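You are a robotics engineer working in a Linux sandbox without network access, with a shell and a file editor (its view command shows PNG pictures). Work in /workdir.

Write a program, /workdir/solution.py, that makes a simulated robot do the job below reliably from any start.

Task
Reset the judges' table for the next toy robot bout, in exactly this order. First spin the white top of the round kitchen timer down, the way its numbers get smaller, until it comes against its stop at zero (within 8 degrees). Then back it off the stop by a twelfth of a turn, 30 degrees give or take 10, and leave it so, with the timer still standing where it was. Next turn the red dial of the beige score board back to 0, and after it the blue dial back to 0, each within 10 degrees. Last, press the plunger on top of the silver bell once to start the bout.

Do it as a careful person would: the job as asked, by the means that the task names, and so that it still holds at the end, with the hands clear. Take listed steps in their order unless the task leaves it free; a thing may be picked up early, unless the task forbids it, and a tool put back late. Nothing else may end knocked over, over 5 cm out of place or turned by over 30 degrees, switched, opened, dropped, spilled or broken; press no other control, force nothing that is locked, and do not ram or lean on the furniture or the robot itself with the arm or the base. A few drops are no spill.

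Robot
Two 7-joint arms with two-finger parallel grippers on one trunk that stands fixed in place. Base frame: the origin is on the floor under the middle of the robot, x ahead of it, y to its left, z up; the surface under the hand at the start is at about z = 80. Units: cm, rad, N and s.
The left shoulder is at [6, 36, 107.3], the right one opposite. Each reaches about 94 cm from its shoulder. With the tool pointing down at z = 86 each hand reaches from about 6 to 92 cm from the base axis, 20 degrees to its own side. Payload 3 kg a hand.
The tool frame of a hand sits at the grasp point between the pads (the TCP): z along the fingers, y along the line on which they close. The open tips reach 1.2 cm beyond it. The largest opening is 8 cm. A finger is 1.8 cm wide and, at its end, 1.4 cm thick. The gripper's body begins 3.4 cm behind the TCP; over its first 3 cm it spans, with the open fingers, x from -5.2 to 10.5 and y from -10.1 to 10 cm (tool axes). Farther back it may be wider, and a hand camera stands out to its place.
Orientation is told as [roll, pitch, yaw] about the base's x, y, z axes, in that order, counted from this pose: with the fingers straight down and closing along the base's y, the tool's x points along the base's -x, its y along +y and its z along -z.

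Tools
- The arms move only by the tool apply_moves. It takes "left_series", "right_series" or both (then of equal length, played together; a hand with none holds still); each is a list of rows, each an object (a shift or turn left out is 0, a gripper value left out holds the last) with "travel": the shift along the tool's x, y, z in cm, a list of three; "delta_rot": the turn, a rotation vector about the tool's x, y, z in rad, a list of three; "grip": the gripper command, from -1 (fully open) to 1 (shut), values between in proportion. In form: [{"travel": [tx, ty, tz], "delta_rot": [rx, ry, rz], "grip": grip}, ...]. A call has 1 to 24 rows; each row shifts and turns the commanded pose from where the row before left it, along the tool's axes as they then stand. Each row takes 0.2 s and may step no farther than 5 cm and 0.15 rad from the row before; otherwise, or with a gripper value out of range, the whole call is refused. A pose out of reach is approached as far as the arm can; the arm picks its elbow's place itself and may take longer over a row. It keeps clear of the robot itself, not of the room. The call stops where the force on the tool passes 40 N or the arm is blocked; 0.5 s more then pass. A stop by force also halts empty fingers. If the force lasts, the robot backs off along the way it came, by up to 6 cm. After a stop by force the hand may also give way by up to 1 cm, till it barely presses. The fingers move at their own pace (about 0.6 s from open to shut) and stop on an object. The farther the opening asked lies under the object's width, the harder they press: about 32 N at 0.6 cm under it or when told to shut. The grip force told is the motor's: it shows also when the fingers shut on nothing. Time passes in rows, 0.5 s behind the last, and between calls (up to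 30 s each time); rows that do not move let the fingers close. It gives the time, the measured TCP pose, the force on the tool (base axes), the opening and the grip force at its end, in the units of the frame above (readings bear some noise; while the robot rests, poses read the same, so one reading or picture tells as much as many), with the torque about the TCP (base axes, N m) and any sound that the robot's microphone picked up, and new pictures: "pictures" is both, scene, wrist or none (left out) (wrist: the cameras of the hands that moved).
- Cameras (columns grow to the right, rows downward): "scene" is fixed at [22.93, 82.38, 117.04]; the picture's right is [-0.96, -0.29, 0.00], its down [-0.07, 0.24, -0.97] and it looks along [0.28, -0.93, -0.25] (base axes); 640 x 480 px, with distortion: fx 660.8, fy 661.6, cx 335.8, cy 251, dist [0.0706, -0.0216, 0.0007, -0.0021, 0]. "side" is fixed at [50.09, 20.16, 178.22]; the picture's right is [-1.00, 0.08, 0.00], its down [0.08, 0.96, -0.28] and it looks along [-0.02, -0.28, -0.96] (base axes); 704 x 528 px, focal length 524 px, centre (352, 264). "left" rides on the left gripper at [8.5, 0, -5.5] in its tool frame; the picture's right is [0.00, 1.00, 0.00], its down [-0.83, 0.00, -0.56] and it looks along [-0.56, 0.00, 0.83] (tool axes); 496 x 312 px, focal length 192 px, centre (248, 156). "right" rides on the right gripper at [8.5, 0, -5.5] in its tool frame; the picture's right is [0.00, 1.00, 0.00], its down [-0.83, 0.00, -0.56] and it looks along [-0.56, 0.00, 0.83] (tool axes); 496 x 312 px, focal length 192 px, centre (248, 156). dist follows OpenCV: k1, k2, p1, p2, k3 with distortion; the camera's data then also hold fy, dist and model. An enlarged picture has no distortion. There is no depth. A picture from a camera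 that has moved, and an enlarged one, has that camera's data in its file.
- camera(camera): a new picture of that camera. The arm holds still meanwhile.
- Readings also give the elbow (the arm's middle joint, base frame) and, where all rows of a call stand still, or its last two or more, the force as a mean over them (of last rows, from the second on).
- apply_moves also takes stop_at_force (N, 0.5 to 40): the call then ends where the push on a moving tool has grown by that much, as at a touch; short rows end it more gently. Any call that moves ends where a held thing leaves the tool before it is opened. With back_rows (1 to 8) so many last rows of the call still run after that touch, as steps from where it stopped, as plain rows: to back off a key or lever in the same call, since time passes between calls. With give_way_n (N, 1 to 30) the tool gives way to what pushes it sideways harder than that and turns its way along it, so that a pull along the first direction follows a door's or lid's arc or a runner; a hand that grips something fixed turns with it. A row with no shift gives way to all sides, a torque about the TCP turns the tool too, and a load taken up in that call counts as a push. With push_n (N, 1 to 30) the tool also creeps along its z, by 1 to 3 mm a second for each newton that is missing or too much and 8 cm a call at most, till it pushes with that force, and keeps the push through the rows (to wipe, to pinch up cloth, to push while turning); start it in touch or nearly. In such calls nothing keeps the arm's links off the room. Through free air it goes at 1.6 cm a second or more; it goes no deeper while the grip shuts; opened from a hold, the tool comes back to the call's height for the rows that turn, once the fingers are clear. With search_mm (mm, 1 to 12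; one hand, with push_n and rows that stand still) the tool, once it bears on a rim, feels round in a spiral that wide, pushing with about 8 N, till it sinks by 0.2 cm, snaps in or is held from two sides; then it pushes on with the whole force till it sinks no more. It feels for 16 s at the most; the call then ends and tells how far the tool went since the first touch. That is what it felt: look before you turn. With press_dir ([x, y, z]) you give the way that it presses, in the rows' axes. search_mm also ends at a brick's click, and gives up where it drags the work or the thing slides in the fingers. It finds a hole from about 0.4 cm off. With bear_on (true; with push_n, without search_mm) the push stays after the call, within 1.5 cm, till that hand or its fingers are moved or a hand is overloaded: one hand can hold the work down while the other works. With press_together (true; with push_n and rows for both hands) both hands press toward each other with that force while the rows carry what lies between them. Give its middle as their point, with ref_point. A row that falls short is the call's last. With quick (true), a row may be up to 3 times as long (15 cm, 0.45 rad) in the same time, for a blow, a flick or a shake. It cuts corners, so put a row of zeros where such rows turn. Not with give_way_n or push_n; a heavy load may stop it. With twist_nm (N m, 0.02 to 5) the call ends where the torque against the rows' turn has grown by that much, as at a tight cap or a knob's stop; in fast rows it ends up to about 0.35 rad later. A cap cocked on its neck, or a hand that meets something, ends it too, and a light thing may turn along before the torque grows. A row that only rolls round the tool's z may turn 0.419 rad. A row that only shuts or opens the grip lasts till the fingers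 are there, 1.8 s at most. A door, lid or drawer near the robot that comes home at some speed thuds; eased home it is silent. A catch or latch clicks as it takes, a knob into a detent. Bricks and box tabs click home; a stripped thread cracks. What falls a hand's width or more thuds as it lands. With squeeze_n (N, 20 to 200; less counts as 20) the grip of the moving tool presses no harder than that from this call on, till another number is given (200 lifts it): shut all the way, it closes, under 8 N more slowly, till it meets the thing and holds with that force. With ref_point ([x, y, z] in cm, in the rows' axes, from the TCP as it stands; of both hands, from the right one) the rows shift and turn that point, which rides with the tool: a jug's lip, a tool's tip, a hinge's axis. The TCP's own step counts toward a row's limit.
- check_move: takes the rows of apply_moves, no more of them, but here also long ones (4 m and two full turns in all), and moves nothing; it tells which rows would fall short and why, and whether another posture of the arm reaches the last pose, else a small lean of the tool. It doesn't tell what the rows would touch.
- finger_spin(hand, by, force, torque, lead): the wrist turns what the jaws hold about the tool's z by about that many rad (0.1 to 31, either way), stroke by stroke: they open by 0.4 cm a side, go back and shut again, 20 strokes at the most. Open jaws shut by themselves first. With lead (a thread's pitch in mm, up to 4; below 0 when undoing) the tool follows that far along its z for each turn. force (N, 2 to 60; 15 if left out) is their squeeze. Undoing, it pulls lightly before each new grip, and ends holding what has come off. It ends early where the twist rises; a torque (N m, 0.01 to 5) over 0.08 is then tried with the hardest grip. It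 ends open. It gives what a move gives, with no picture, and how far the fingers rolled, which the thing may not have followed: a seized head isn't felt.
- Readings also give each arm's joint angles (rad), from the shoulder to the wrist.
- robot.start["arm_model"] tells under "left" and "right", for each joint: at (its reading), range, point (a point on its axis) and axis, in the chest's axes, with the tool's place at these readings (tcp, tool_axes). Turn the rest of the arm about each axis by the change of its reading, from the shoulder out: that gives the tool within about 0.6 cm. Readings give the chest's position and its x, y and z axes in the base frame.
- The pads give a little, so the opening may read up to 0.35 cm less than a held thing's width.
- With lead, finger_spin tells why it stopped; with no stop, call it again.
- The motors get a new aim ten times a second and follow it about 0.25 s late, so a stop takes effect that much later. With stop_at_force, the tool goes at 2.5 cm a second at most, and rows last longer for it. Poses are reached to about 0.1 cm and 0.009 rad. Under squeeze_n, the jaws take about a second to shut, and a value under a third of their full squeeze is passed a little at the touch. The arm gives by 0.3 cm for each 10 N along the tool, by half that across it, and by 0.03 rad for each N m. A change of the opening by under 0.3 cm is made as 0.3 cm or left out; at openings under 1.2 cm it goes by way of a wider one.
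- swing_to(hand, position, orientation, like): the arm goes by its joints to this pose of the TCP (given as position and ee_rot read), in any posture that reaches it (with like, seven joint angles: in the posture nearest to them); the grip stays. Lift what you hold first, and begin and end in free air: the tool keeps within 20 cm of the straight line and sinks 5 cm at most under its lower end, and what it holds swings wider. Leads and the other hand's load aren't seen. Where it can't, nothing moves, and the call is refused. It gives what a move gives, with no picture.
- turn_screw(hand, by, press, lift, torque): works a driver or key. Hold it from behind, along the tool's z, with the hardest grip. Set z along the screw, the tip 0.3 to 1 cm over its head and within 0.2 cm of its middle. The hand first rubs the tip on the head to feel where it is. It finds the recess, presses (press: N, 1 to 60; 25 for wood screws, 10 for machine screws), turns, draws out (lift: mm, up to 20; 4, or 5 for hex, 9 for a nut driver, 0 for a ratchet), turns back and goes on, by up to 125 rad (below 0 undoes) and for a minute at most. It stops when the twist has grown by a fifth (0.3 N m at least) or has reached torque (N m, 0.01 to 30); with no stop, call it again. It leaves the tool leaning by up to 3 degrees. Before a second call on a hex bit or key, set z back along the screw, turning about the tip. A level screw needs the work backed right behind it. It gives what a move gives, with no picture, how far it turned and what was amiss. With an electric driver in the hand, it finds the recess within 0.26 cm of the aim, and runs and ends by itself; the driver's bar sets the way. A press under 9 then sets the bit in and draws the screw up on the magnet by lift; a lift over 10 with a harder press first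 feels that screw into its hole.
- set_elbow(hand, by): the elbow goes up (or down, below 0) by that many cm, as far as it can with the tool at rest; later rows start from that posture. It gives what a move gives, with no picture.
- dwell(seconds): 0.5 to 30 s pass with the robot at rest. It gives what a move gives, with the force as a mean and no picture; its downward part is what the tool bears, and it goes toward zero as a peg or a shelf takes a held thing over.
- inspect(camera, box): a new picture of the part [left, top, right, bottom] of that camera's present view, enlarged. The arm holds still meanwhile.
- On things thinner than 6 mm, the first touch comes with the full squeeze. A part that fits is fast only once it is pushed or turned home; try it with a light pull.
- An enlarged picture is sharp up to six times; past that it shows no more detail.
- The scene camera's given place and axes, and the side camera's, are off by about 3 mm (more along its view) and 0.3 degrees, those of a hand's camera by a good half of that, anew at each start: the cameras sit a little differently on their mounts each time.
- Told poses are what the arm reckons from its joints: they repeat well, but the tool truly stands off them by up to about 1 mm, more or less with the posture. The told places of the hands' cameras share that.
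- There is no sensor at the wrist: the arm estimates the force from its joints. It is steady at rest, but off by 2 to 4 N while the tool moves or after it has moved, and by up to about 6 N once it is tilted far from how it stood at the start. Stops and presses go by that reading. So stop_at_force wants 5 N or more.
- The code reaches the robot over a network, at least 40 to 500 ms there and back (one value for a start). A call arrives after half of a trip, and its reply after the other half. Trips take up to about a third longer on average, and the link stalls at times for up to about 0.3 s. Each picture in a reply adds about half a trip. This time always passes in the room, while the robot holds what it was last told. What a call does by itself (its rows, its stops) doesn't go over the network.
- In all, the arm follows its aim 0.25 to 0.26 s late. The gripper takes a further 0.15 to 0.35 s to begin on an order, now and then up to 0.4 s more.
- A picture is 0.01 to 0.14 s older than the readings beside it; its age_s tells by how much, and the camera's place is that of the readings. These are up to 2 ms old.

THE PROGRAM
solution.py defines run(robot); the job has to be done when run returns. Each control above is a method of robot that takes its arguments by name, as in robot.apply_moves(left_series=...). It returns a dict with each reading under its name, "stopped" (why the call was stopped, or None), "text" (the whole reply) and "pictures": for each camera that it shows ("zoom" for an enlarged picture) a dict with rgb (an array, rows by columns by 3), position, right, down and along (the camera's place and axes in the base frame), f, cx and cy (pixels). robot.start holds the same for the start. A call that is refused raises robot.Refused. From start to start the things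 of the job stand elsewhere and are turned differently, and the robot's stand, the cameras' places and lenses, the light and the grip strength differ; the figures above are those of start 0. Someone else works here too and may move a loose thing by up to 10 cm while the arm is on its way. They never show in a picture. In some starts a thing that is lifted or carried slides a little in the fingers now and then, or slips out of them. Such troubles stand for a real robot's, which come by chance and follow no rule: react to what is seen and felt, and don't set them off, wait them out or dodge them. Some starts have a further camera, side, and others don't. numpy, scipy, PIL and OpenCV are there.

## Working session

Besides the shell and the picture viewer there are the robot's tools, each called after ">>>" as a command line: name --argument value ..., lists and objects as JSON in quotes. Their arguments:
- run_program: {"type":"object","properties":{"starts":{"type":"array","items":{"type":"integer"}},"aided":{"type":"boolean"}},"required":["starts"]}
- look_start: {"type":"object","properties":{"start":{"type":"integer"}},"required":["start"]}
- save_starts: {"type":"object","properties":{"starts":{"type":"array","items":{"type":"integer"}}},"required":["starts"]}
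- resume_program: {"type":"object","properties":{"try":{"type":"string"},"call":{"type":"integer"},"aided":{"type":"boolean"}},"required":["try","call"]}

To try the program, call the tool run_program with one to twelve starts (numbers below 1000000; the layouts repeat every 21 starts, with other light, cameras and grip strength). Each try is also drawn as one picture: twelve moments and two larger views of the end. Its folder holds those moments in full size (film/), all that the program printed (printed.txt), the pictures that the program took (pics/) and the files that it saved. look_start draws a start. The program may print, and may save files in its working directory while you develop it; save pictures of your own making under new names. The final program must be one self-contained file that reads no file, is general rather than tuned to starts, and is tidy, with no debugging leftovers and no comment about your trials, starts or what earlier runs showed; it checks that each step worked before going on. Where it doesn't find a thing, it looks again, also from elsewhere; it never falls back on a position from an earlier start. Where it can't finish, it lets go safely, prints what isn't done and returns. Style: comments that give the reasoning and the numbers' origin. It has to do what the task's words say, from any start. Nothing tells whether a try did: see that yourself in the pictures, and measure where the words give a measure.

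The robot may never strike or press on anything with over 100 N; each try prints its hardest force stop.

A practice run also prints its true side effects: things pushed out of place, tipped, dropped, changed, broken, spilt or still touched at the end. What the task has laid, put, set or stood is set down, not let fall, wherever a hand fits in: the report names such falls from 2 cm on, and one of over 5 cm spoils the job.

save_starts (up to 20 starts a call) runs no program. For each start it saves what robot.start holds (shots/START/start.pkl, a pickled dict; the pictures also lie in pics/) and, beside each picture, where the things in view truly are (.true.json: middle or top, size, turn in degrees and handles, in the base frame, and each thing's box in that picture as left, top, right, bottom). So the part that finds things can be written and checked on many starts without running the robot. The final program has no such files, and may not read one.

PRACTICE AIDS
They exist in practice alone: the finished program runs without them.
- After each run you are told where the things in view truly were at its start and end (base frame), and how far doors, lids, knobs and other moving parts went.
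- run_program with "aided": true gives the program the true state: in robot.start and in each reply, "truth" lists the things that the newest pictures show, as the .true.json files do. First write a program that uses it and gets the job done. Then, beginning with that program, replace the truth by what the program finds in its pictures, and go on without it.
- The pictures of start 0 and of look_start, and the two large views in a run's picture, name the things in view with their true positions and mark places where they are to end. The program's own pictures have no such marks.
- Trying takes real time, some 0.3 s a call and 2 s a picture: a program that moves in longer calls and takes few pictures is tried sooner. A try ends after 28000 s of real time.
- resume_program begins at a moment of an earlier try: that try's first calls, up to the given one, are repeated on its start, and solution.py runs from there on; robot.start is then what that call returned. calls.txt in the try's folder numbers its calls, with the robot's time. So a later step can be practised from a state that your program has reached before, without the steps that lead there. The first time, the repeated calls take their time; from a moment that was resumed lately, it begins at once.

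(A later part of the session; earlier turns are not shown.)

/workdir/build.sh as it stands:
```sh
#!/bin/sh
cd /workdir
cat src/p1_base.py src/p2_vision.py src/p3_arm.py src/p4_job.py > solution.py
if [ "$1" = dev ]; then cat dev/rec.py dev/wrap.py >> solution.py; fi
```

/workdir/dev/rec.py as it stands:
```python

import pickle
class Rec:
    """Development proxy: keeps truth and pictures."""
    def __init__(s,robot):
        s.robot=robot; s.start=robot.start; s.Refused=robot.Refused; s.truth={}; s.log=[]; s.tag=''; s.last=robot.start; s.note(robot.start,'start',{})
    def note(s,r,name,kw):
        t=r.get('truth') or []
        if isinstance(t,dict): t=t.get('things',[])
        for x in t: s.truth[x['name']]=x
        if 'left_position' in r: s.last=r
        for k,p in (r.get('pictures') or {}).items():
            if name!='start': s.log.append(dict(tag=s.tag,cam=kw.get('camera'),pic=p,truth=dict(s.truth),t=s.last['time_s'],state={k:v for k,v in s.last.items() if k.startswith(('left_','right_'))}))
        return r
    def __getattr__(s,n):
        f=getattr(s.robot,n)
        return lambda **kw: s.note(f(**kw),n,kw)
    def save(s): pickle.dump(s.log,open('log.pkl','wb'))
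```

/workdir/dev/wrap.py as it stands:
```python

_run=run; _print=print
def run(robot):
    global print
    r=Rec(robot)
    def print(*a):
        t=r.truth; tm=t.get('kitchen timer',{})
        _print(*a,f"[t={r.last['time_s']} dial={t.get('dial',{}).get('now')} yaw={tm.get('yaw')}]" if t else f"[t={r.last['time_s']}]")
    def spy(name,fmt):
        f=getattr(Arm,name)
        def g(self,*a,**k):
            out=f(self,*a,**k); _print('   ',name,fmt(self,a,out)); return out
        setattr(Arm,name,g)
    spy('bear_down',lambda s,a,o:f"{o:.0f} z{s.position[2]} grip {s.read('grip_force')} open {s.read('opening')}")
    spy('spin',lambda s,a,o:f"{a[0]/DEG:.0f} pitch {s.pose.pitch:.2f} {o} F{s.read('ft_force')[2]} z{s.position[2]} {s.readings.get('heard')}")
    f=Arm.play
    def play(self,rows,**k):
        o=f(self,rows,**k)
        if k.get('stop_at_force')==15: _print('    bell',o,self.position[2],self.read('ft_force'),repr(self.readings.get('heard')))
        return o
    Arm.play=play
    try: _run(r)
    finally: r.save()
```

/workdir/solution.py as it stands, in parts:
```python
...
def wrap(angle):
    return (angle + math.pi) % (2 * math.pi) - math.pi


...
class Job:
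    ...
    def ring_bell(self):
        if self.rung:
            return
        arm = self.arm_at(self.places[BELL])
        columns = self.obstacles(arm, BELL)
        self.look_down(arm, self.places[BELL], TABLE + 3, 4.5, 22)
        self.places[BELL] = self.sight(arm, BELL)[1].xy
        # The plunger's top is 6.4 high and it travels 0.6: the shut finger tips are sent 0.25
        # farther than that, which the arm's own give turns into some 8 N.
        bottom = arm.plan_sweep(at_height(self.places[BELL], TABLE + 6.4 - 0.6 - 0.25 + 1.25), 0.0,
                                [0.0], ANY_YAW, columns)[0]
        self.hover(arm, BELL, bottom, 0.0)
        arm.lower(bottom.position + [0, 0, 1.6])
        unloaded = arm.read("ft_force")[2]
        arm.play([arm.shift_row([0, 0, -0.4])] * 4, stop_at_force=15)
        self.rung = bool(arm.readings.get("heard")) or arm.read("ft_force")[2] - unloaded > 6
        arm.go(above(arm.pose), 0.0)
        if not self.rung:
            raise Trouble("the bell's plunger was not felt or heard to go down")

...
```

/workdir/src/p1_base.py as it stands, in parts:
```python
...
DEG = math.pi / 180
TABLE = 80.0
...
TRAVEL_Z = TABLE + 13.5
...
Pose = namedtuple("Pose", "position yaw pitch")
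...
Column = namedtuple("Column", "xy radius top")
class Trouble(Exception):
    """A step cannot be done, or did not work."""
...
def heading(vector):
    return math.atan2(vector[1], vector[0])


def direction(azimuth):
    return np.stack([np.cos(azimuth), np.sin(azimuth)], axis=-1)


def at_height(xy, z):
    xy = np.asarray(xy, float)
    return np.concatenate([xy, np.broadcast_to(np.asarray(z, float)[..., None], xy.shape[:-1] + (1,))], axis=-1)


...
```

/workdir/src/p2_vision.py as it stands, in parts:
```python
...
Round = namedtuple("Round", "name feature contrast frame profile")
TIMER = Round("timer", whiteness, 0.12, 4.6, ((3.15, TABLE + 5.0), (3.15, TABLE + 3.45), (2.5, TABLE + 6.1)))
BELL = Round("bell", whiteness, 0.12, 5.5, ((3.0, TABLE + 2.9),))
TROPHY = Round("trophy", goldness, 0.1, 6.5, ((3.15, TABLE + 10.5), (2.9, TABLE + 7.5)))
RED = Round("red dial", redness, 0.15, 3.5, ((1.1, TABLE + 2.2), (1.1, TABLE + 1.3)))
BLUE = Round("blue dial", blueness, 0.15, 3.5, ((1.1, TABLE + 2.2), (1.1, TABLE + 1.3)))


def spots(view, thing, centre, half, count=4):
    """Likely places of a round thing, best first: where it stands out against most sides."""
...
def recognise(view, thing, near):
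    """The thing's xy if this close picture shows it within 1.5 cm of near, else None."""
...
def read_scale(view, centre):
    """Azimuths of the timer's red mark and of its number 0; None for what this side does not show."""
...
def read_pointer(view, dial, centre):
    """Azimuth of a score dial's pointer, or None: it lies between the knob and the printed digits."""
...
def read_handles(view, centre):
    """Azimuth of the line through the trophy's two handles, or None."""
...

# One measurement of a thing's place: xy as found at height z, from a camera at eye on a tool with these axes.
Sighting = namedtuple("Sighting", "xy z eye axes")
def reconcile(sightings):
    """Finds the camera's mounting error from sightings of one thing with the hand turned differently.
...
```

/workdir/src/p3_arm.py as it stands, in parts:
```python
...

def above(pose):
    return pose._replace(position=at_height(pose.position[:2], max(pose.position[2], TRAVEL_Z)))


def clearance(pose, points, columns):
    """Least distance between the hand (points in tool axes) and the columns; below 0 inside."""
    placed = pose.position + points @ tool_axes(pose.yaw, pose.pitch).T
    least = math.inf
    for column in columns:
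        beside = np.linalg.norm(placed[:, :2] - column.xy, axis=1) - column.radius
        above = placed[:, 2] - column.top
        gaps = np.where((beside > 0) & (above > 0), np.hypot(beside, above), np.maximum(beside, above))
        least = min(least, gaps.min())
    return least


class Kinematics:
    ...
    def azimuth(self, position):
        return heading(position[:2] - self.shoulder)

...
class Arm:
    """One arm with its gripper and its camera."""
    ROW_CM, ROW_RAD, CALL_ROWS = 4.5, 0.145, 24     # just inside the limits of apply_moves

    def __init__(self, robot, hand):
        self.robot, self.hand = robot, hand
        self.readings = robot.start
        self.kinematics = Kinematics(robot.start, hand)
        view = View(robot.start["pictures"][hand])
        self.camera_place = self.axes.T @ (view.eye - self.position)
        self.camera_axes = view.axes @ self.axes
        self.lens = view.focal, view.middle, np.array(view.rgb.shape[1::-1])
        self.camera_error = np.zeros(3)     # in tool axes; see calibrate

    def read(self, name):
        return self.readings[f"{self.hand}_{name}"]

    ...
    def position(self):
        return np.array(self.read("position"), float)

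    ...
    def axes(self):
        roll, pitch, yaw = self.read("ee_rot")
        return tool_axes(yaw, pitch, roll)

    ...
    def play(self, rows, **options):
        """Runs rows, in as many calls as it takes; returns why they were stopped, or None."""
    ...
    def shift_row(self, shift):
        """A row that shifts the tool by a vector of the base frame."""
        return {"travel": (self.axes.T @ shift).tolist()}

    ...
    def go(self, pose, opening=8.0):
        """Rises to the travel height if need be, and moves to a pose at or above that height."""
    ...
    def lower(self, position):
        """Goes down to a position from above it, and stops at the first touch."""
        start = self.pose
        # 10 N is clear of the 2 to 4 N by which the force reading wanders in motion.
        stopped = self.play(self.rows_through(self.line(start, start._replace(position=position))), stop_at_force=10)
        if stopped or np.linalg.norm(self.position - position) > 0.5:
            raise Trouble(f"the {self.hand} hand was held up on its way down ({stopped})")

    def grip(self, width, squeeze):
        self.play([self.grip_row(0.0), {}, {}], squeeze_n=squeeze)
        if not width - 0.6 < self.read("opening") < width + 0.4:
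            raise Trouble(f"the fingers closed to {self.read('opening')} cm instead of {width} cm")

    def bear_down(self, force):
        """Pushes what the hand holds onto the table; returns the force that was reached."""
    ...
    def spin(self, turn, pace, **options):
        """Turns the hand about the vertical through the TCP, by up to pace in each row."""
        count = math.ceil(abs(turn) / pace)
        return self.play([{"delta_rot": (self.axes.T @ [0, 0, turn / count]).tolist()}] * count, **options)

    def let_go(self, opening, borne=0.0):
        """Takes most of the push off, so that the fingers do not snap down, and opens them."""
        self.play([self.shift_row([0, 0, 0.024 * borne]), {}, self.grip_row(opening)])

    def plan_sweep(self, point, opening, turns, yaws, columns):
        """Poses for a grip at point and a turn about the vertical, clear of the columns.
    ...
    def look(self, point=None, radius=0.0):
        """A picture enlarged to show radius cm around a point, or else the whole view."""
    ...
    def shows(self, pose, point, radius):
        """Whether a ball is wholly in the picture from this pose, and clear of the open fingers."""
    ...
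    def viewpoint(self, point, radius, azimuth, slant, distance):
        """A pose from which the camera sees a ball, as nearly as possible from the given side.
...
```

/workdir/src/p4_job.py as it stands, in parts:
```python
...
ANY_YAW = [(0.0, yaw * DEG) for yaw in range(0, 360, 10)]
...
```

```bash
cd /workdir && cat > dev/fuzz_plan.py <<'E'
import sys,pickle,time; sys.path.insert(0,'dev')
from multiprocessing import Pool
exec(''.join(open(f'src/{f}.py').read() for f in ('p1_base','p2_vision','p3_arm','p4_job')))
class R: pass
MOVE=float(sys.argv[2]) if len(sys.argv)>2 else 0
def one(seed):
    g=np.random.default_rng(seed)
    r=R(); r.start=pickle.load(open(f'shots/{seed%21}/start.pkl','rb')); A={h:Arm(r,h) for h in ('left','right')}
    arm=lambda p:A['left' if p[1]>=0 else 'right']
    while 1:
        red=g.uniform([56,-25],[72,0]); up=g.uniform(-7,7)*DEG; u=direction(up); l=direction(up+math.pi/2)
        P=lambda a,b:red+a*u+b*l
        blue=P(0,-9.1); bell=P(-18.8,3); tim=P(*g.uniform([-35,15],[-8,57]))
        cup=P(-1.8,g.uniform(9.8,31)) if g.random()<.6 else P(g.uniform(-9,11),12.9); hy=up-100*DEG
        if MOVE:
            d=direction(g.uniform(0,7))*g.uniform(3,MOVE); k=g.integers(2)
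            if k==0: tim=tim+d
            else: bell=bell+d
        if np.linalg.norm(tim-cup)>10.5 and np.linalg.norm(tim-bell)>10 and tim[0]>30 and np.linalg.norm(tim-P(3,46))>11 and np.linalg.norm(bell-cup)>11 and np.linalg.norm(bell-red)>11: break
    cc=[Column(cup,3.2,90.5)]+[Column(cup+o*direction(hy),0.4,89.7) for o in (-4.8,-4.2,-3.6,3.6,4.2,4.8)]
    ct,cb=Column(tim,3.2,86.1),Column(bell,3.7,86.4)
    bad=[]
    def tr(n,f):
        try: return f()
        except Trouble as e: bad.append(n)
    down=lambda a,xy,z,rad,d:a.viewpoint(at_height(xy,z),rad,a.kinematics.azimuth(np.asarray(xy))+math.pi,8*DEG,d)
    a=arm(tim); out=a.kinematics.azimuth(tim)
    for s in (-135,-45,45,135):
        p=tr(f'tview{s}',lambda:a.viewpoint(at_height(tim,84.5),4,out+s*DEG,45*DEG,23))
    mk=g.uniform(0,7); tr('markview',lambda:a.viewpoint(at_height(tim,84.5),4,mk,45*DEG,23))
    if np.linalg.norm(cup-tim)<27: tr('cupview_t',lambda:down(a,cup,89,5.5,22))
    s=tr('timer',lambda:a.plan_sweep(at_height(tim,85.35),8,[122*DEG,61*DEG,41*DEG],ANY_YAW,cc+[cb]))
    if s and not a.shows(above(s[0]),at_height(tim,85),3): bad.append('thover')
    tr('back',lambda:a.plan_sweep(at_height(tim,85.35),8,[-37*DEG,-18*DEG,-12*DEG],ANY_YAW,cc+[cb]))
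    mid=(red+blue)/2; a=arm(mid)
    for s in (0,math.pi): tr('bview',lambda:a.viewpoint(at_height(mid,82),7,a.kinematics.azimuth(mid)+s,0,23))
    zero=heading(red-blue)+8.5*DEG
    if np.linalg.norm(cup-red)<27: tr('cupview_r',lambda:down(a,cup,89,5.5,22))
    for n,k,d in (('red',red,80),('red40',red,40),('blue',blue,40)):
        tr('dview',lambda:down(a,k,82,3,23))
        p=zero-d*DEG; yaws=[(abs(s)/15,p+(s+f)*DEG) for s in range(-30,31,10) for f in (0,180)]
        tr(n,lambda:a.plan_sweep(at_height(k,82.75),4,[d*DEG,40*DEG],yaws,cc+[ct,cb]))
    a=arm(bell); tr('bellview',lambda:down(a,bell,83,4.5,22))
    if np.linalg.norm(cup-bell)<27: tr('cupview_b',lambda:down(a,cup,89,5.5,22))
    tr('bell',lambda:a.plan_sweep(at_height(bell,86.8),0,[0],ANY_YAW,cc+[ct]))
    return seed,bad,tim.round(1),cup.round(1),red.round(1),bell.round(1),round(float(np.linalg.norm(tim-cup)),1),round(float(np.linalg.norm(red-cup)),1)
if __name__=='__main__':
    n=0
    with Pool(4) as p:
        for o in p.imap_unordered(one,range(int(sys.argv[1]))):
            if o[1]: n+=1; print(*o)
    print('bad',n)
E
nproc; time OMP_NUM_THREADS=1 python3 dev/fuzz_plan.py 300
```

```text
2
bad 0
real	0m50.621s
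user	1m39.430s
sys	0m0.513s
```

```bash
cd /workdir && time OMP_NUM_THREADS=1 python3 dev/fuzz_plan.py 600 10
```

```text
44 ['red40'] [56.5 29. ] [66.6 11.6] [ 71.3 -14.7] [ 58.9 -13.6] 20.1 26.8
52 ['red'] [30.8 27.3] [64.8  2.3] [ 65.9 -10.6] [51.7 -7.2] 42.2 12.9
112 ['red', 'red40'] [36.9 50. ] [53.4  9. ] [56.8 -4.5] [45.9 -9.2] 44.2 13.9
119 ['red40'] [36.6 37.5] [67.8 14.8] [71.3 -6.7] [59.2 -4.4] 38.6 21.8
151 ['red', 'red40'] [45.7 18. ] [61.6 -6.2] [ 63.9 -16. ] [ 51.  -13.7] 28.9 10.1
155 ['red', 'red40'] [44.2 21.7] [56.6  8.8] [61.  -4.2] [47.6 -1.8] 17.9 13.8
171 ['red'] [32.7 18.2] [64.5  7.8] [59.7 -5.1] [49.  3.] 33.4 13.8
179 ['red40'] [34.2 40.5] [67.  14.8] [70.7 -1.5] [57.4 -1.4] 41.7 16.7
220 ['red'] [57.3  7.3] [71.7 -7.4] [ 70.3 -20.5] [ 58.9 -14.6] 20.6 13.2
224 ['red'] [31.3 28.7] [60.4 -5.9] [ 64.7 -18.7] [ 51.1 -15.1] 45.2 13.5
256 ['red'] [42.6 18.1] [63.9 13.9] [67.5 -0.3] [54.8  3.3] 21.7 14.6
272 ['red'] [45.7  8.3] [60.5 -3.3] [ 62.9 -16.1] [50.6 -9.3] 18.8 13.1
278 ['red'] [49.5  5.6] [73.7 -9.2] [ 67.2 -21.7] [ 57.2 -14.1] 28.3 14.2
292 ['red'] [49.7 13.5] [59.5 -4.7] [ 65.2 -17.5] [ 46.4 -14.7] 20.7 14.0
295 ['red'] [48.  28.7] [54.5  9.8] [56.1 -3.8] [42.9 -1. ] 19.9 13.8
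314 ['red40'] [46.  31.9] [62.7  5.3] [61.7 -7.7] [50.3 -9.1] 31.4 13.0
316 ['red'] [48.8 -6.5] [ 69.2 -11. ] [ 71.9 -23.6] [ 58.1 -23.1] 20.9 13.0
341 ['red', 'red40'] [47.3 30.1] [60.3  2.7] [ 57.8 -10.2] [45.6 -7.5] 30.4 13.1
353 ['red'] [50.4 31.1] [ 66.2 -13.8] [ 68.6 -23.7] [ 54.2 -21.1] 47.6 10.2
364 ['red40'] [40.5 33.5] [53.8 15.1] [56.1 -1. ] [43.9  0.1] 22.7 16.3
393 ['red', 'red40'] [42.   8.2] [ 70.4 -10.5] [ 70.5 -23.5] [ 57.7 -22.1] 34.0 13.0
412 ['red'] [38.7 32.2] [71.9  0.1] [ 67.2 -12.5] [56.9 -6.2] 46.2 13.4
422 ['red', 'red40'] [37.9 14.4] [64.3  4.2] [65.9 -7.8] [ 52.6 -10.7] 28.3 12.1
446 ['red'] [36.7 50.9] [68.7  6.3] [67.7 -6.6] [56.6  2.4] 55.0 12.9
463 ['red', 'red40'] [64.1 32.4] [69.4 -6.4] [ 70.6 -17.7] [ 58.8 -14. ] 39.1 11.4
491 ['red', 'red40'] [36.9 25.2] [67.1 13.1] [68.2 -1. ] [54.7 -0.8] 32.6 14.2
510 ['red', 'red40'] [42.5  3.1] [64.3 -0.3] [ 65.2 -13.8] [ 52.3 -10.2] 22.1 13.6
531 ['red40'] [55.8 27.8] [67.6 24.7] [69.4 -1.7] [57.6 -1. ] 12.2 26.4
575 ['red', 'red40'] [37.9 32.9] [57.5 -1.8] [ 57.4 -14.7] [ 46.5 -12. ] 39.9 12.9
572 ['red'] [56.3 15.5] [68.4 11.4] [67.  -1.5] [55.7  3. ] 12.7 12.9
589 ['red'] [53.9  5.5] [63.5 -2.7] [ 66.4 -18.4] [ 52.8 -14. ] 12.6 15.9
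bad 31
real	2m1.610s
user	4m0.675s
sys	0m0.681s
```

```bash
cd /workdir && cp -r src src_bak2 && cat > src/p4_job.py <<'E'


# ---------------------------------------------------------------------------------------------
# The job
# ---------------------------------------------------------------------------------------------

# Places that the search looks down on, one after another, till it has found everything. Each
# picture covers about 50 by 90 cm; they overlap, since the fingers hide two corners of each.
SURVEY = [(58, -10), (46, 24), (64, 12), (70, -18), (42, 42), (42, -20), (44, 4), (66, 34)]

# What stands tall enough to be in the hand's way, as (radius, height) of nested cylinders: the
# timer; the bell's foot, dome and plunger; the trophy's cup and the circle round its handles.
SHAPES = {TIMER: [(3.2, 6.1)], BELL: [(4.2, 4.2), (2.6, 5.2), (0.8, 6.4)], TROPHY: [(3.2, 10.5), (5.2, 9.7)]}

# The timer runs down by itself, by 0.1 degrees a second. Left near the upper end of the 20 to 40
# degrees that are asked, it is near their middle when the rest of the job, a good minute, is done.
RUN_DOWN = 0.1 * DEG
BACK_OFF, BACK_OFF_RANGE = 35 * DEG, (32 * DEG, 38 * DEG)

ANY_YAW = [(0.0, yaw * DEG) for yaw in range(0, 360, 10)]


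class Lost(Trouble):
    """A thing is not where it was last seen."""

    def __init__(self, thing):
        super().__init__(f"the {thing.name} is not where it was seen")
        self.thing = thing


class Job:
    """The steps of the job, and what has been seen of the table so far."""

    def __init__(self, robot):
        self.arms = {hand: Arm(robot, hand) for hand in ("left", "right")}
        self.missing = [RED, BLUE, BELL, TIMER, TROPHY]
        self.hints = []         # where a missing thing was last: the first place to look
        self.places = {}        # thing -> xy where it was last seen
        self.dial_zero = None   # azimuth of the 0 of both score dials
        self.handles = None     # azimuth of the trophy's handles
        self.mark = None        # azimuth of the timer's red mark
        self.reading = None     # what the timer showed, as long as nothing has touched it since
        self.timer_left = None  # its reading and the time when it was left backed off
        self.rung = False

    # -- arms --

    @staticmethod
    def park(arm):
        """Puts a hand high up, ahead of its shoulder and a little outward: out of the other one's way."""
        rest = Pose(at_height(arm.kinematics.shoulder * [1, 1.28] + [42, 0], TABLE + 30), 0.0, 0.0)
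        if np.linalg.norm(arm.position - rest.position) > 2:
            arm.go(rest)

    def arm_at(self, xy):
        """The arm on the side of that place, after the other one has made room."""
        mine, other = ("left", "right") if xy[1] >= 0 else ("right", "left")
        self.park(self.arms[other])
        return self.arms[mine]

    def withdraw(self):
        """Lets go of whatever a lowered hand may hold, and lifts it straight up."""
        for arm in self.arms.values():
            if arm.position[2] < TRAVEL_Z - 1:
                opening = min(8.0, arm.read("opening") + 1.7)
                arm.let_go(opening, max(arm.read("ft_force")[2], 0.0))
                arm.go(above(arm.pose), opening)

    # -- finding --

    @staticmethod
    def look_down(arm, xy, z, radius, distance):
        """Brings the camera over a point, on the side of the arm's shoulder if it can."""
        azimuth = arm.kinematics.azimuth(np.asarray(xy)) + math.pi
        arm.go(arm.viewpoint(at_height(xy, z), radius, azimuth, 8 * DEG, distance))

    @staticmethod
    def pick_out(arm, wide, thing, middle):
        """The thing's xy, or None: likely spots in a wide picture are enlarged, one by one."""
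        for spot in spots(wide, thing, middle, 32):
            close = arm.look(at_height(spot, thing.profile[0][1]), thing.frame + 1)
            centre = recognise(close, thing, spot)
            # Other things are red or blue too, but only a dial has a pointer.
            if centre is not None and (thing not in DIALS or read_pointer(close, thing, centre) is not None):
                return centre
        return None

    def locate(self):
        """Looks from one place after another till nothing is missing."""
        for place in self.hints + SURVEY:
            if not self.missing:
                break
            arm = self.arm_at(place)
            self.look_down(arm, place, TABLE, 0.0, 37)
            wide = arm.look()
            for thing in list(self.missing):
                centre = self.pick_out(arm, wide, thing, place)
                if centre is not None:
                    self.places[thing] = centre
                    self.missing.remove(thing)
        # The trophy is only something to keep away from: the job can do without it.
        self.missing = [thing for thing in self.missing if thing is not TROPHY]
        if self.missing:
            raise Trouble("not found: " + ", ".join(thing.name for thing in self.missing))
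        if self.dial_zero is None:
            self.measure_board()

    def forget(self, thing):
        """Drops all that is known of a thing, so that it is looked for anew."""
        self.hints = [self.places[thing]]
        self.missing = list(DIALS) if thing in DIALS else [thing]
        for lost in self.missing:
            del self.places[lost]
        if thing in DIALS:
            self.dial_zero = None
        elif thing is TIMER:
            self.mark = self.reading = None

    def sight(self, arm, thing):
        """A close picture of a thing from where the hand is, and the sighting made in it."""
        z = thing.profile[0][1]
        view = arm.look(at_height(self.places[thing], z), thing.frame)
        centre = recognise(view, thing, self.places[thing])
        if centre is None:
            raise Lost(thing)
        return view, Sighting(centre, z, view.eye, arm.axes)

    def place_anew(self, arm, thing):
        """Looks straight down on a loose thing and takes its place from that picture."""
        self.look_down(arm, self.places[thing], thing.profile[0][1], thing.frame - 1, 22)
        view, sighting = self.sight(arm, thing)
        self.places[thing] = sighting.xy
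        if thing is TROPHY:
            self.handles = read_handles(view, sighting.xy)

    def calibrate(self, arm, sightings):
        """Places things (thing -> its sightings) and takes out the camera's mounting error."""
        errors = []
        for thing, seen in sightings.items():
            self.places[thing], error, disagreement = reconcile(seen)
            # Six times the scatter of a sighting: the thing has moved between the pictures.
            if disagreement > 0.25:
                raise Lost(thing)
            errors.append(error)
        arm.camera_error += np.mean(errors, axis=0)

    def measure_board(self):
        """The knobs do not give, so the grip on them has to be true to a millimetre.

        They are looked at twice, with the hand turned half round in between.
        """
        middle = (self.places[RED] + self.places[BLUE]) / 2
        arm = self.arm_at(middle)
        sightings = {dial: [] for dial in DIALS}
        for side in (0, math.pi):
            arm.go(arm.viewpoint(at_height(middle, TABLE + 2), 7, arm.kinematics.azimuth(middle) + side, 0, 23))
            for dial, seen in sightings.items():
                seen.append(self.sight(arm, dial)[1])
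        self.calibrate(arm, sightings)
        # On the board the knobs stand 9.1 apart, and the digit 0 of each lies 8.5 degrees
        # counter-clockwise of the way from the blue one to the red one.
        across = self.places[RED] - self.places[BLUE]
        if abs(np.linalg.norm(across) - 9.1) > 1:
            raise Lost(RED)
        self.dial_zero = heading(across) + 8.5 * DEG

    def obstacles(self, arm, work, z):
        """The tall things round a grip at height z; those that may matter are looked at anew."""
        columns = []
        for thing, shape in SHAPES.items():
            if thing is work or thing not in self.places:
                continue
            # The gripper's body sweeps 11 cm round, from 3.4 above the grip on (1 more is kept
            # free), and someone may have moved the thing by 10 since it was seen.
            distance = np.linalg.norm(self.places[thing] - self.places[work])
            near = any(TABLE + height > z + 2.4 and distance < 11 + radius + 10 for radius, height in shape)
            if near:
                self.place_anew(arm, thing)
            parts = [Column(self.places[thing], radius, TABLE + height) for radius, height in shape]
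            if thing is TROPHY and near and self.handles is not None:
                # The handles are only 0.8 thick: the hand may use the rest of their circle.
                cup, circle = parts
                parts = [cup] + [Column(cup.xy + out * direction(self.handles), 0.4, circle.top)
                                 for out in (-4.8, -4.2, -3.6, 3.6, 4.2, 4.8)]
            columns += parts
        return columns

    def hover(self, arm, thing, pose, opening):
        """Goes above a pose and makes sure, last thing before going down, that the thing is there."""
        arm.go(above(pose), opening)
        # The fingers come down with 0.85 to spare on either side of a knob or of the timer.
        if np.linalg.norm(self.sight(arm, thing)[1].xy - self.places[thing]) > 0.6:
            raise Lost(thing)

    # -- the timer --

    def read_timer(self, arm):
        """How far the timer is from its stop: the angle from its 0 to the red mark."""
        if self.reading is not None:
            return self.reading
        # Each view reads 52 degrees to either side, so four go all round. None of these needs
        # the hand between the timer and the shoulder, and the wrist takes them in one turn.
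        outward = arm.kinematics.azimuth(self.places[TIMER])
        mirror = 1 if arm.hand == "left" else -1
        sides = [outward + mirror * side * DEG for side in (-45, 45, 135, -135, 0, 90, -90)]
        if self.mark is not None:
            sides.insert(0, self.mark - BACK_OFF / 2)
        # The first reading takes at least three views, to calibrate the camera as well.
        least_views = 3 if self.mark is None else 1
        mark, zero, sightings = None, None, []
        for side in sides:
            arm.go(arm.viewpoint(at_height(self.places[TIMER], TABLE + 4.5), 4, side, 45 * DEG, 23))
            view, sighting = self.sight(arm, TIMER)
            self.places[TIMER] = sighting.xy
            sightings.append(sighting)
            new_mark, new_zero = read_scale(view, sighting.xy)
            mark = mark if new_mark is None else new_mark
            zero = zero if new_zero is None else new_zero
            if mark is not None and zero is not None and len(sightings) >= least_views:
                break
        else:
            raise Trouble("the timer's scale cannot be read")
        if len(sightings) > 1:
            self.calibrate(arm, {TIMER: sightings})
        # The top turns through 355 degrees; what is left of the circle is a 0 read slightly low.
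        self.mark, self.reading = mark, (mark - zero + 4 * DEG) % (2 * math.pi) - 4 * DEG
        print(f"The timer shows {self.reading / DEG:.1f} degrees.")
        return self.reading

    def twist_timer(self, arm, turn):
        """One stroke on the timer's top, by that turn or as much of it as there is room for."""
        # The pads' give and the creep of the base take some 2 degrees and 1.5 % of a stroke.
        turn = 1.015 * turn + math.copysign(2 * DEG, turn)
        # The finger tips, 1.2 below the TCP, stay 0.75 above the seam and take the top alone.
        z = TABLE + 5.35
        columns = self.obstacles(arm, TIMER, z)
        sweep = arm.plan_sweep(at_height(self.places[TIMER], z), 8.0, [turn, turn / 2, turn / 3], ANY_YAW, columns)
        self.hover(arm, TIMER, sweep[0], 8.0)
        self.reading = None
        arm.lower(sweep[0].position)
        # The timer stands loose and would turn along. Pressed onto the table, its base holds;
        # a light grip and a brisk turn let it creep least.
        arm.grip(width=6.3, squeeze=25)
        borne = arm.bear_down(27)
        stopped = arm.spin(sweep[-1].yaw - sweep[0].yaw, arm.ROW_RAD)
        if stopped:
            raise Trouble(f"turning the timer was stopped ({stopped})")
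        arm.let_go(8.0, borne)

    def turn_timer_down(self):
        arm = self.arm_at(self.places[TIMER])
        for _ in range(8):
            reading = self.read_timer(arm)
            # The scale is read to about 1.5 degrees, so this is well within the 8 that are asked.
            if reading < 3 * DEG:
                return
            # The numbers grow counter-clockwise, so that is the way that brings 0 to the mark.
            # 3 degrees more bring it surely against the stop, where the base merely follows.
            self.twist_timer(arm, reading + 3 * DEG)
        raise Trouble("the timer does not come to its stop")

    def back_timer_off(self):
        arm = self.arm_at(self.places[TIMER])
        for _ in range(6):
            reading = self.read_timer(arm)
            if BACK_OFF_RANGE[0] < reading < BACK_OFF_RANGE[1]:
                self.timer_left = reading, arm.readings["time_s"]
                return
            self.twist_timer(arm, reading - BACK_OFF)
        raise Trouble("the timer cannot be set to a twelfth of a turn")

    # -- the score board --

    def zero_dial(self, dial):
        arm = self.arm_at((self.places[RED] + self.places[BLUE]) / 2)
        # The finger tips end 0.35 above the board, which is 1.2 thick.
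        z = TABLE + 2.75
        columns = self.obstacles(arm, dial, z)
        for _ in range(6):
            self.look_down(arm, self.places[dial], TABLE + 2, 3, 23)
            view, sighting = self.sight(arm, dial)
            pointer = read_pointer(view, dial, sighting.xy)
            if pointer is None:
                raise Trouble(f"the pointer of the {dial.name} cannot be seen")
            # The digits 0 to 5 run clockwise, a detent of 40 degrees apart; the circle is cut
            # in the middle of the 160 degrees that have none.
            turn = (self.dial_zero - pointer + 80 * DEG) % (2 * math.pi) - 80 * DEG
            print(f"The {dial.name} is {turn / DEG:.1f} degrees from 0.")
            if abs(turn) < 6 * DEG:
                return
            # The pads close across the pointer; up to 30 degrees off that they still miss it.
            yaws = [(abs(skew) / 15, pointer + (skew + flip) * DEG)
                    for skew in range(-30, 31, 10) for flip in (0, 180)]
            sweep = arm.plan_sweep(at_height(self.places[dial], z), 4.0, [turn, min(turn, 40 * DEG)], yaws, columns)
            self.hover(arm, dial, sweep[0], 4.0)
            arm.lower(sweep[0].position)
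            arm.grip(width=2.3, squeeze=20)
            # The detents take less than 0.15 N m: much more than that is the dial's stop.
            arm.spin(sweep[-1].yaw - sweep[0].yaw, 0.12, twist_nm=0.4)
            arm.let_go(4.0)
        raise Trouble(f"the {dial.name} does not come to 0")

    # -- the bell --

    def ring_bell(self):
        if self.rung:
            return
        arm = self.arm_at(self.places[BELL])
        # The plunger's top is 6.4 high and it travels 0.6. The shut finger tips, 1.25 below the
        # TCP, are sent 0.25 farther than that, which the arm's own give turns into some 8 N.
        z = TABLE + 6.4 - 0.6 - 0.25 + 1.25
        columns = self.obstacles(arm, BELL, z)
        self.place_anew(arm, BELL)
        bottom = arm.plan_sweep(at_height(self.places[BELL], z), 0.0, [0.0], ANY_YAW, columns)[0]
        self.hover(arm, BELL, bottom, 0.0)
        arm.lower(bottom.position + [0, 0, 1.6])
        unloaded = arm.read("ft_force")[2]
        # While the bell stays silent the push grows, without letting up: it remains one press.
        for depth in (1.6, 0.25, 0.25):
            stopped = arm.play([arm.shift_row([0, 0, -depth / 4])] * 4, stop_at_force=20)
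            heard = arm.readings.get("heard")
            if heard or stopped:
                break
        # A plunger that is felt to stand at the end of its way must not be pressed again either.
        self.rung = bool(heard) or (not stopped and arm.read("ft_force")[2] - unloaded > 12)
        if not self.rung:
            raise Trouble("the bell's plunger was neither heard nor felt to go down")
        print("The bell is rung.")

    def finish(self):
        for arm in self.arms.values():
            self.park(arm)
        reading, since = self.timer_left
        reading -= RUN_DOWN * (max(arm.readings["time_s"] for arm in self.arms.values()) - since)
        if reading < 20 * DEG:
            print(f"Not done: the timer has run down to about {reading / DEG:.0f} degrees meanwhile.")
        else:
            print(f"The table is reset; by now the timer is at about {reading / DEG:.0f} degrees.")

    # -- all of it --

    def persevere(self, step):
        """Runs a step. Each step begins by looking, so after trouble it can simply begin again."""
        for tries_left in (4, 3, 2, 1, 0):
            try:
                self.withdraw()
                self.locate()
                return step()
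            except Trouble as trouble:
                if not tries_left:
                    raise
                print(f"Looking again: {trouble}.")
                if isinstance(trouble, Lost):
                    self.forget(trouble.thing)


def run(robot):
    job = Job(robot)
    steps = [("turning the timer down to its stop", job.turn_timer_down),
             ("backing the timer off", job.back_timer_off),
             ("turning the red dial to 0", lambda: job.zero_dial(RED)),
             ("turning the blue dial to 0", lambda: job.zero_dial(BLUE)),
             ("pressing the bell", job.ring_bell),
             ("taking the hands away", job.finish)]
    for done, (_, step) in enumerate(steps):
        try:
            job.persevere(step)
        except (Trouble, robot.Refused) as trouble:
            # The order is part of the job, so the later steps are left as well.
            print(f"Stopped: {trouble}. Not done: {'; '.join(name for name, _ in steps[done:])}.")
            try:
                job.withdraw()
            except (Trouble, robot.Refused) as hindrance:
                print(f"The hand is not clear: {hindrance}.")
            return
E
python3 - <<'E'
import pickle
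for i in range(21):
    s=pickle.load(open(f'/workdir/shots/{i}/start.pkl','rb'))
    print(i,[(k,p['rgb'].shape[:2],round(p['f']),'dist' in p and p['dist'] is not None) for k,p in s['pictures'].items() if k in('left','right')], s['left_position'], s['right_position'], s['chest position'])
E
```

```text
0 [('right', (312, 496), 192, False), ('left', (312, 496), 192, False)] [62.32, 28.98, 111.25] [48.67, -16.53, 108.31] [-0.01, 0.0, 107.32]
1 [('right', (312, 496), 192, False), ('left', (312, 496), 192, False)] [57.81, 14.38, 114.61] [49.18, -29.62, 114.67] [0.02, 0.01, 107.31]
2 [('right', (312, 496), 192, False), ('left', (312, 496), 192, False)] [50.86, 14.18, 106.03] [46.86, -22.28, 114.95] [-0.0, -0.0, 107.3]
3 [('right', (312, 496), 192, False), ('left', (312, 496), 192, False)] [63.16, 18.99, 109.61] [57.52, -39.8, 110.28] [-0.0, 0.01, 107.31]
4 [('right', (312, 496), 192, False), ('left', (312, 496), 192, False)] [55.2, 23.12, 105.4] [56.95, -29.11, 110.65] [0.0, 0.0, 107.31]
5 [('right', (312, 496), 192, False), ('left', (312, 496), 192, False)] [63.36, 16.49, 107.82] [56.75, -23.79, 114.57] [-0.0, -0.01, 107.29]
6 [('right', (312, 496), 192, False), ('left', (312, 496), 192, False)] [61.73, 32.84, 106.92] [68.28, -14.01, 109.88] [0.01, -0.01, 107.3]
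7 [('right', (312, 496), 192, False), ('left', (312, 496), 192, False)] [57.62, 12.51, 104.91] [53.25, -28.89, 110.02] [-0.01, -0.01, 107.31]
8 [('right', (312, 496), 192, False), ('left', (312, 496), 192, False)] [49.11, 21.04, 109.61] [62.19, -22.88, 114.17] [-0.0, 0.0, 107.29]
9 [('right', (312, 496), 192, False), ('left', (312, 496), 192, False)] [64.13, 27.33, 114.98] [53.49, -28.87, 105.94] [0.01, 0.0, 107.29]
10 [('right', (312, 496), 192, False), ('left', (312, 496), 192, False)] [66.83, 11.75, 109.04] [45.29, -32.79, 111.31] [-0.01, 0.01, 107.3]
11 [('right', (312, 496), 192, False), ('left', (312, 496), 192, False)] [33.27, 4.71, 113.21] [51.55, -42.98, 113.01] [0.0, 0.01, 107.32]
12 [('right', (312, 496), 192, False), ('left', (312, 496), 192, False)] [63.35, 27.58, 105.81] [47.49, -24.71, 113.14] [-0.01, -0.01, 107.28]
13 [('right', (312, 496), 192, False), ('left', (312, 496), 192, False)] [62.59, 15.6, 108.52] [47.39, -27.3, 114.59] [0.0, 0.01, 107.31]
14 [('right', (312, 496), 192, False), ('left', (312, 496), 192, False)] [50.01, 13.86, 114.98] [60.6, -30.43, 111.02] [-0.02, 0.02, 107.31]
15 [('right', (312, 496), 192, False), ('left', (312, 496), 192, False)] [55.4, 26.46, 104.64] [60.1, -35.55, 108.96] [0.01, 0.0, 107.3]
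16 [('right', (312, 496), 192, False), ('left', (312, 496), 192, False)] [50.74, 16.24, 111.71] [47.6, -23.78, 109.72] [0.01, 0.0, 107.31]
17 [('right', (312, 496), 192, False), ('left', (312, 496), 192, False)] [56.25, 27.82, 110.83] [54.99, -28.4, 107.45] [-0.01, 0.0, 107.3]
18 [('right', (312, 496), 192, False), ('left', (312, 496), 192, False)] [63.22, 23.66, 112.04] [59.43, -25.38, 113.89] [0.01, -0.0, 107.29]
19 [('right', (312, 496), 192, False), ('left', (312, 496), 192, False)] [59.56, 12.3, 109.47] [49.61, -25.05, 112.23] [-0.02, -0.03, 107.3]
20 [('right', (312, 496), 192, False), ('left', (312, 496), 192, False)] [66.46, 18.18, 107.97] [53.08, -39.87, 111.01] [-0.01, -0.0, 107.31]
```

```bash
cd /workdir && python3 - <<'E'
import re
def sub(f,a,b):
    s=open(f).read(); assert s.count(a)==1,(f,a,s.count(a)); open(f,'w').write(s.replace(a,b))
J='src/p4_job.py'
sub(J,"        self.handles = None     # azimuth of the trophy's handles\n","")
sub(J,'''        """Looks straight down on a loose thing and takes its place from that picture."""
        self.look_down(arm, self.places[thing], thing.profile[0][1], thing.frame - 1, 22)
        view, sighting = self.sight(arm, thing)
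        self.places[thing] = sighting.xy
        if thing is TROPHY:
            self.handles = read_handles(view, sighting.xy)
''','''        """Looks straight down on a loose thing, takes its place from that picture and returns the picture."""
        self.look_down(arm, self.places[thing], thing.profile[0][1], thing.frame - 1, 22)
        view, sighting = self.sight(arm, thing)
        self.places[thing] = sighting.xy
        return view
''')
sub(J,'''            near = any(TABLE + height > z + 2.4 and distance < 11 + radius + 10 for radius, height in shape)
            if near:
                self.place_anew(arm, thing)
            parts = [Column(self.places[thing], radius, TABLE + height) for radius, height in shape]
            if thing is TROPHY and near and self.handles is not None:
                # The handles are only 0.8 thick: the hand may use the rest of their circle.
                cup, circle = parts
                parts = [cup] + [Column(cup.xy + out * direction(self.handles), 0.4, circle.top)
''','''            handles = None
            if any(TABLE + height > z + 2.4 and distance < 11 + radius + 10 for radius, height in shape):
                view = self.place_anew(arm, thing)
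                if thing is TROPHY:
                    handles = read_handles(view, self.places[thing])
            parts = [Column(self.places[thing], radius, TABLE + height) for radius, height in shape]
            if handles is not None:
                # The handles are only 0.8 thick: the hand may use the rest of their circle.
                cup, circle = parts
                parts = [cup] + [Column(cup.xy + out * direction(handles), 0.4, circle.top)
''')
sub(J,'''        if not self.rung:
            raise Trouble("the bell's''','''        arm.go(above(arm.pose), 0.0)
        if not self.rung:
            raise Trouble("the bell's''')
sub(J,'''        # The top turns through 355 degrees; what is left of the circle is a 0 read slightly low.
        self.mark, self.reading = mark, (mark - zero + 4 * DEG) % (2 * math.pi) - 4 * DEG
''','''        # The top turns through 355 degrees; what is left of the circle is a 0 read slightly low.
        reading = (mark - zero) % (2 * math.pi)
        self.mark, self.reading = mark, reading if reading < 356 * DEG else 0.0
''')
sub(J,"            if reading < 3 * DEG:\n","            if reading < 4 * DEG:\n")
sub('src/p2_vision.py','''BLUE = Round("blue dial", blueness, 0.15, 3.5, ((1.1, TABLE + 2.2), (1.1, TABLE + 1.3)))
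''','''BLUE = Round("blue dial", blueness, 0.15, 3.5, ((1.1, TABLE + 2.2), (1.1, TABLE + 1.3)))
DIALS = RED, BLUE
''')
sub('src/p3_arm.py',"    ROW_CM, ROW_RAD, CALL_ROWS = 4.5, 0.145, 24     # just inside the limits of apply_moves",
 "    # The limits of apply_moves, less what a first row needs to make up for the arm's own error.\n    ROW_CM, ROW_RAD, CALL_ROWS = 4.5, 0.14, 24")
sub('src/p3_arm.py','''        above = placed[:, 2] - column.top
        gaps = np.where((beside > 0) & (above > 0), np.hypot(beside, above), np.maximum(beside, above))''','''        over = placed[:, 2] - column.top
        gaps = np.where((beside > 0) & (over > 0), np.hypot(beside, over), np.maximum(beside, over))''')
sub('src/p3_arm.py','''def above(pose):
''','''def above(pose):
    """The same pose at the travel height, if it is lower than that."""
''')
sub('src/p3_arm.py',"# in tool axes; see calibrate","# in tool axes; see Job.calibrate")
sub('src/p2_vision.py','''# One measurement of a thing's place: xy as found at height z, from a camera at eye on a tool with these axes.''','''# One measurement of a thing's place: xy as found at height z, by a camera at eye on a tool
# with these axes.''')
sub('dev/wrap.py',"k.get('stop_at_force')==15","k.get('stop_at_force')==20")
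sub('dev/fuzz_plan.py',"ct,cb=Column(tim,3.2,86.1),Column(bell,3.7,86.4)","ct=Column(tim,3.2,86.1); cb=[Column(bell,r,80+h) for r,h in SHAPES[BELL]]")
s=open('dev/fuzz_plan.py').read().replace('cc+[cb]','cc+cb').replace('cc+[ct,cb]','cc+[ct]+cb').replace("down(a,cup,89,5.5,22)","down(a,cup,90.5,5.5,22)").replace("    zero=heading","    tr('bellview_r',lambda:down(a,bell,82.9,4.5,22))\n    if np.linalg.norm(tim-red)<24.2: tr('timview_r',lambda:down(a,tim,85,3.6,22))\n    zero=heading")
open('dev/fuzz_plan.py','w').write(s)
E
sed -i '1d' src/p4_job.py; head -3 src/p4_job.py; ./build.sh; python3 -m pyflakes solution.py 2>&1 | head; awk 'length>120{print FILENAME": "FNR": "length}' solution.py; OMP_NUM_THREADS=1 python3 dev/fuzz_plan.py 600 10
```

```text
# ---------------------------------------------------------------------------------------------
# The job
python3.13: No module named pyflakes
151 ['red'] [45.7 18. ] [61.6 -6.2] [ 63.9 -16. ] [ 51.  -13.7] 28.9 10.1
292 ['red'] [49.7 13.5] [59.5 -4.7] [ 65.2 -17.5] [ 46.4 -14.7] 20.7 14.0
575 ['red'] [37.9 32.9] [57.5 -1.8] [ 57.4 -14.7] [ 46.5 -12. ] 39.9 12.9
bad 3
```

```bash
cd /workdir && cat > dev/faults.py <<'E'

_run2=run
def run(robot):
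    key=round(robot.start['left_position'][0],0), round(robot.start['right_position'][1],0)
    case={(62,-17):'timer8',(58,-30):'timer_after_hover',(51,-22):'bell9+cup',(63,-40):'bell_after_hover',(55,-29):'knob+timer1'}.get((int(key[0]),int(key[1])))
    _print('FAULT CASE',case,key)
    done=set()
    def once(n):
        if n in done: return False
        done.add(n); _print('   >>> inject',n); return True
    ob,hv,lo=Job.obstacles,Job.hover,Arm.lower
    off={}
    def obstacles(self,arm,work,z):
        if case=='timer8' and work is TIMER and once('a'): self.places[TIMER]=self.places[TIMER]+[-3,7.5]
        if case=='timer8' and work is TIMER and self.reading is not None and self.reading<.2 and once('a2'): self.places[TIMER]=self.places[TIMER]+[2,-2]
        if case=='knob+timer1' and work is TIMER and once('b'): self.places[TIMER]=self.places[TIMER]+[.7,-.7]
        if case=='knob+timer1' and work is RED and once('g'): self.places[RED]=self.places[RED]+[3,1]; self.places[BLUE]=self.places[BLUE]+[3,1]
        if case=='bell9+cup' and work is BELL and once('c'): self.places[BELL]=self.places[BELL]+[-4,-8]
        if case=='bell9+cup' and work is RED and once('d'): self.places[TROPHY]=self.places[TROPHY]+[5,4]
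        return ob(self,arm,work,z)
    def hover(self,arm,thing,pose,opening):
        hv(self,arm,thing,pose,opening)
        if case=='timer_after_hover' and thing is TIMER and once('e'): off['d']=arm.axes@np.array([0,2.5,0.]); off['n']=1
        if case=='bell_after_hover' and thing is BELL and once('f'): off['d']=np.array([3.,0,0])
        if 'd' in off: arm.go(above(pose)._replace(position=above(pose).position+off['d']),opening)
    def lower(self,position):
        lo(self,position+off.pop('d',0))
    Job.obstacles,Job.hover,Arm.lower=obstacles,hover,lower
    _run2(robot)
E
./build.sh dev && cat dev/faults.py >> solution.py && python3 -c "import ast;ast.parse(open('/workdir/solution.py').read())"
```

```text
(no output)
```

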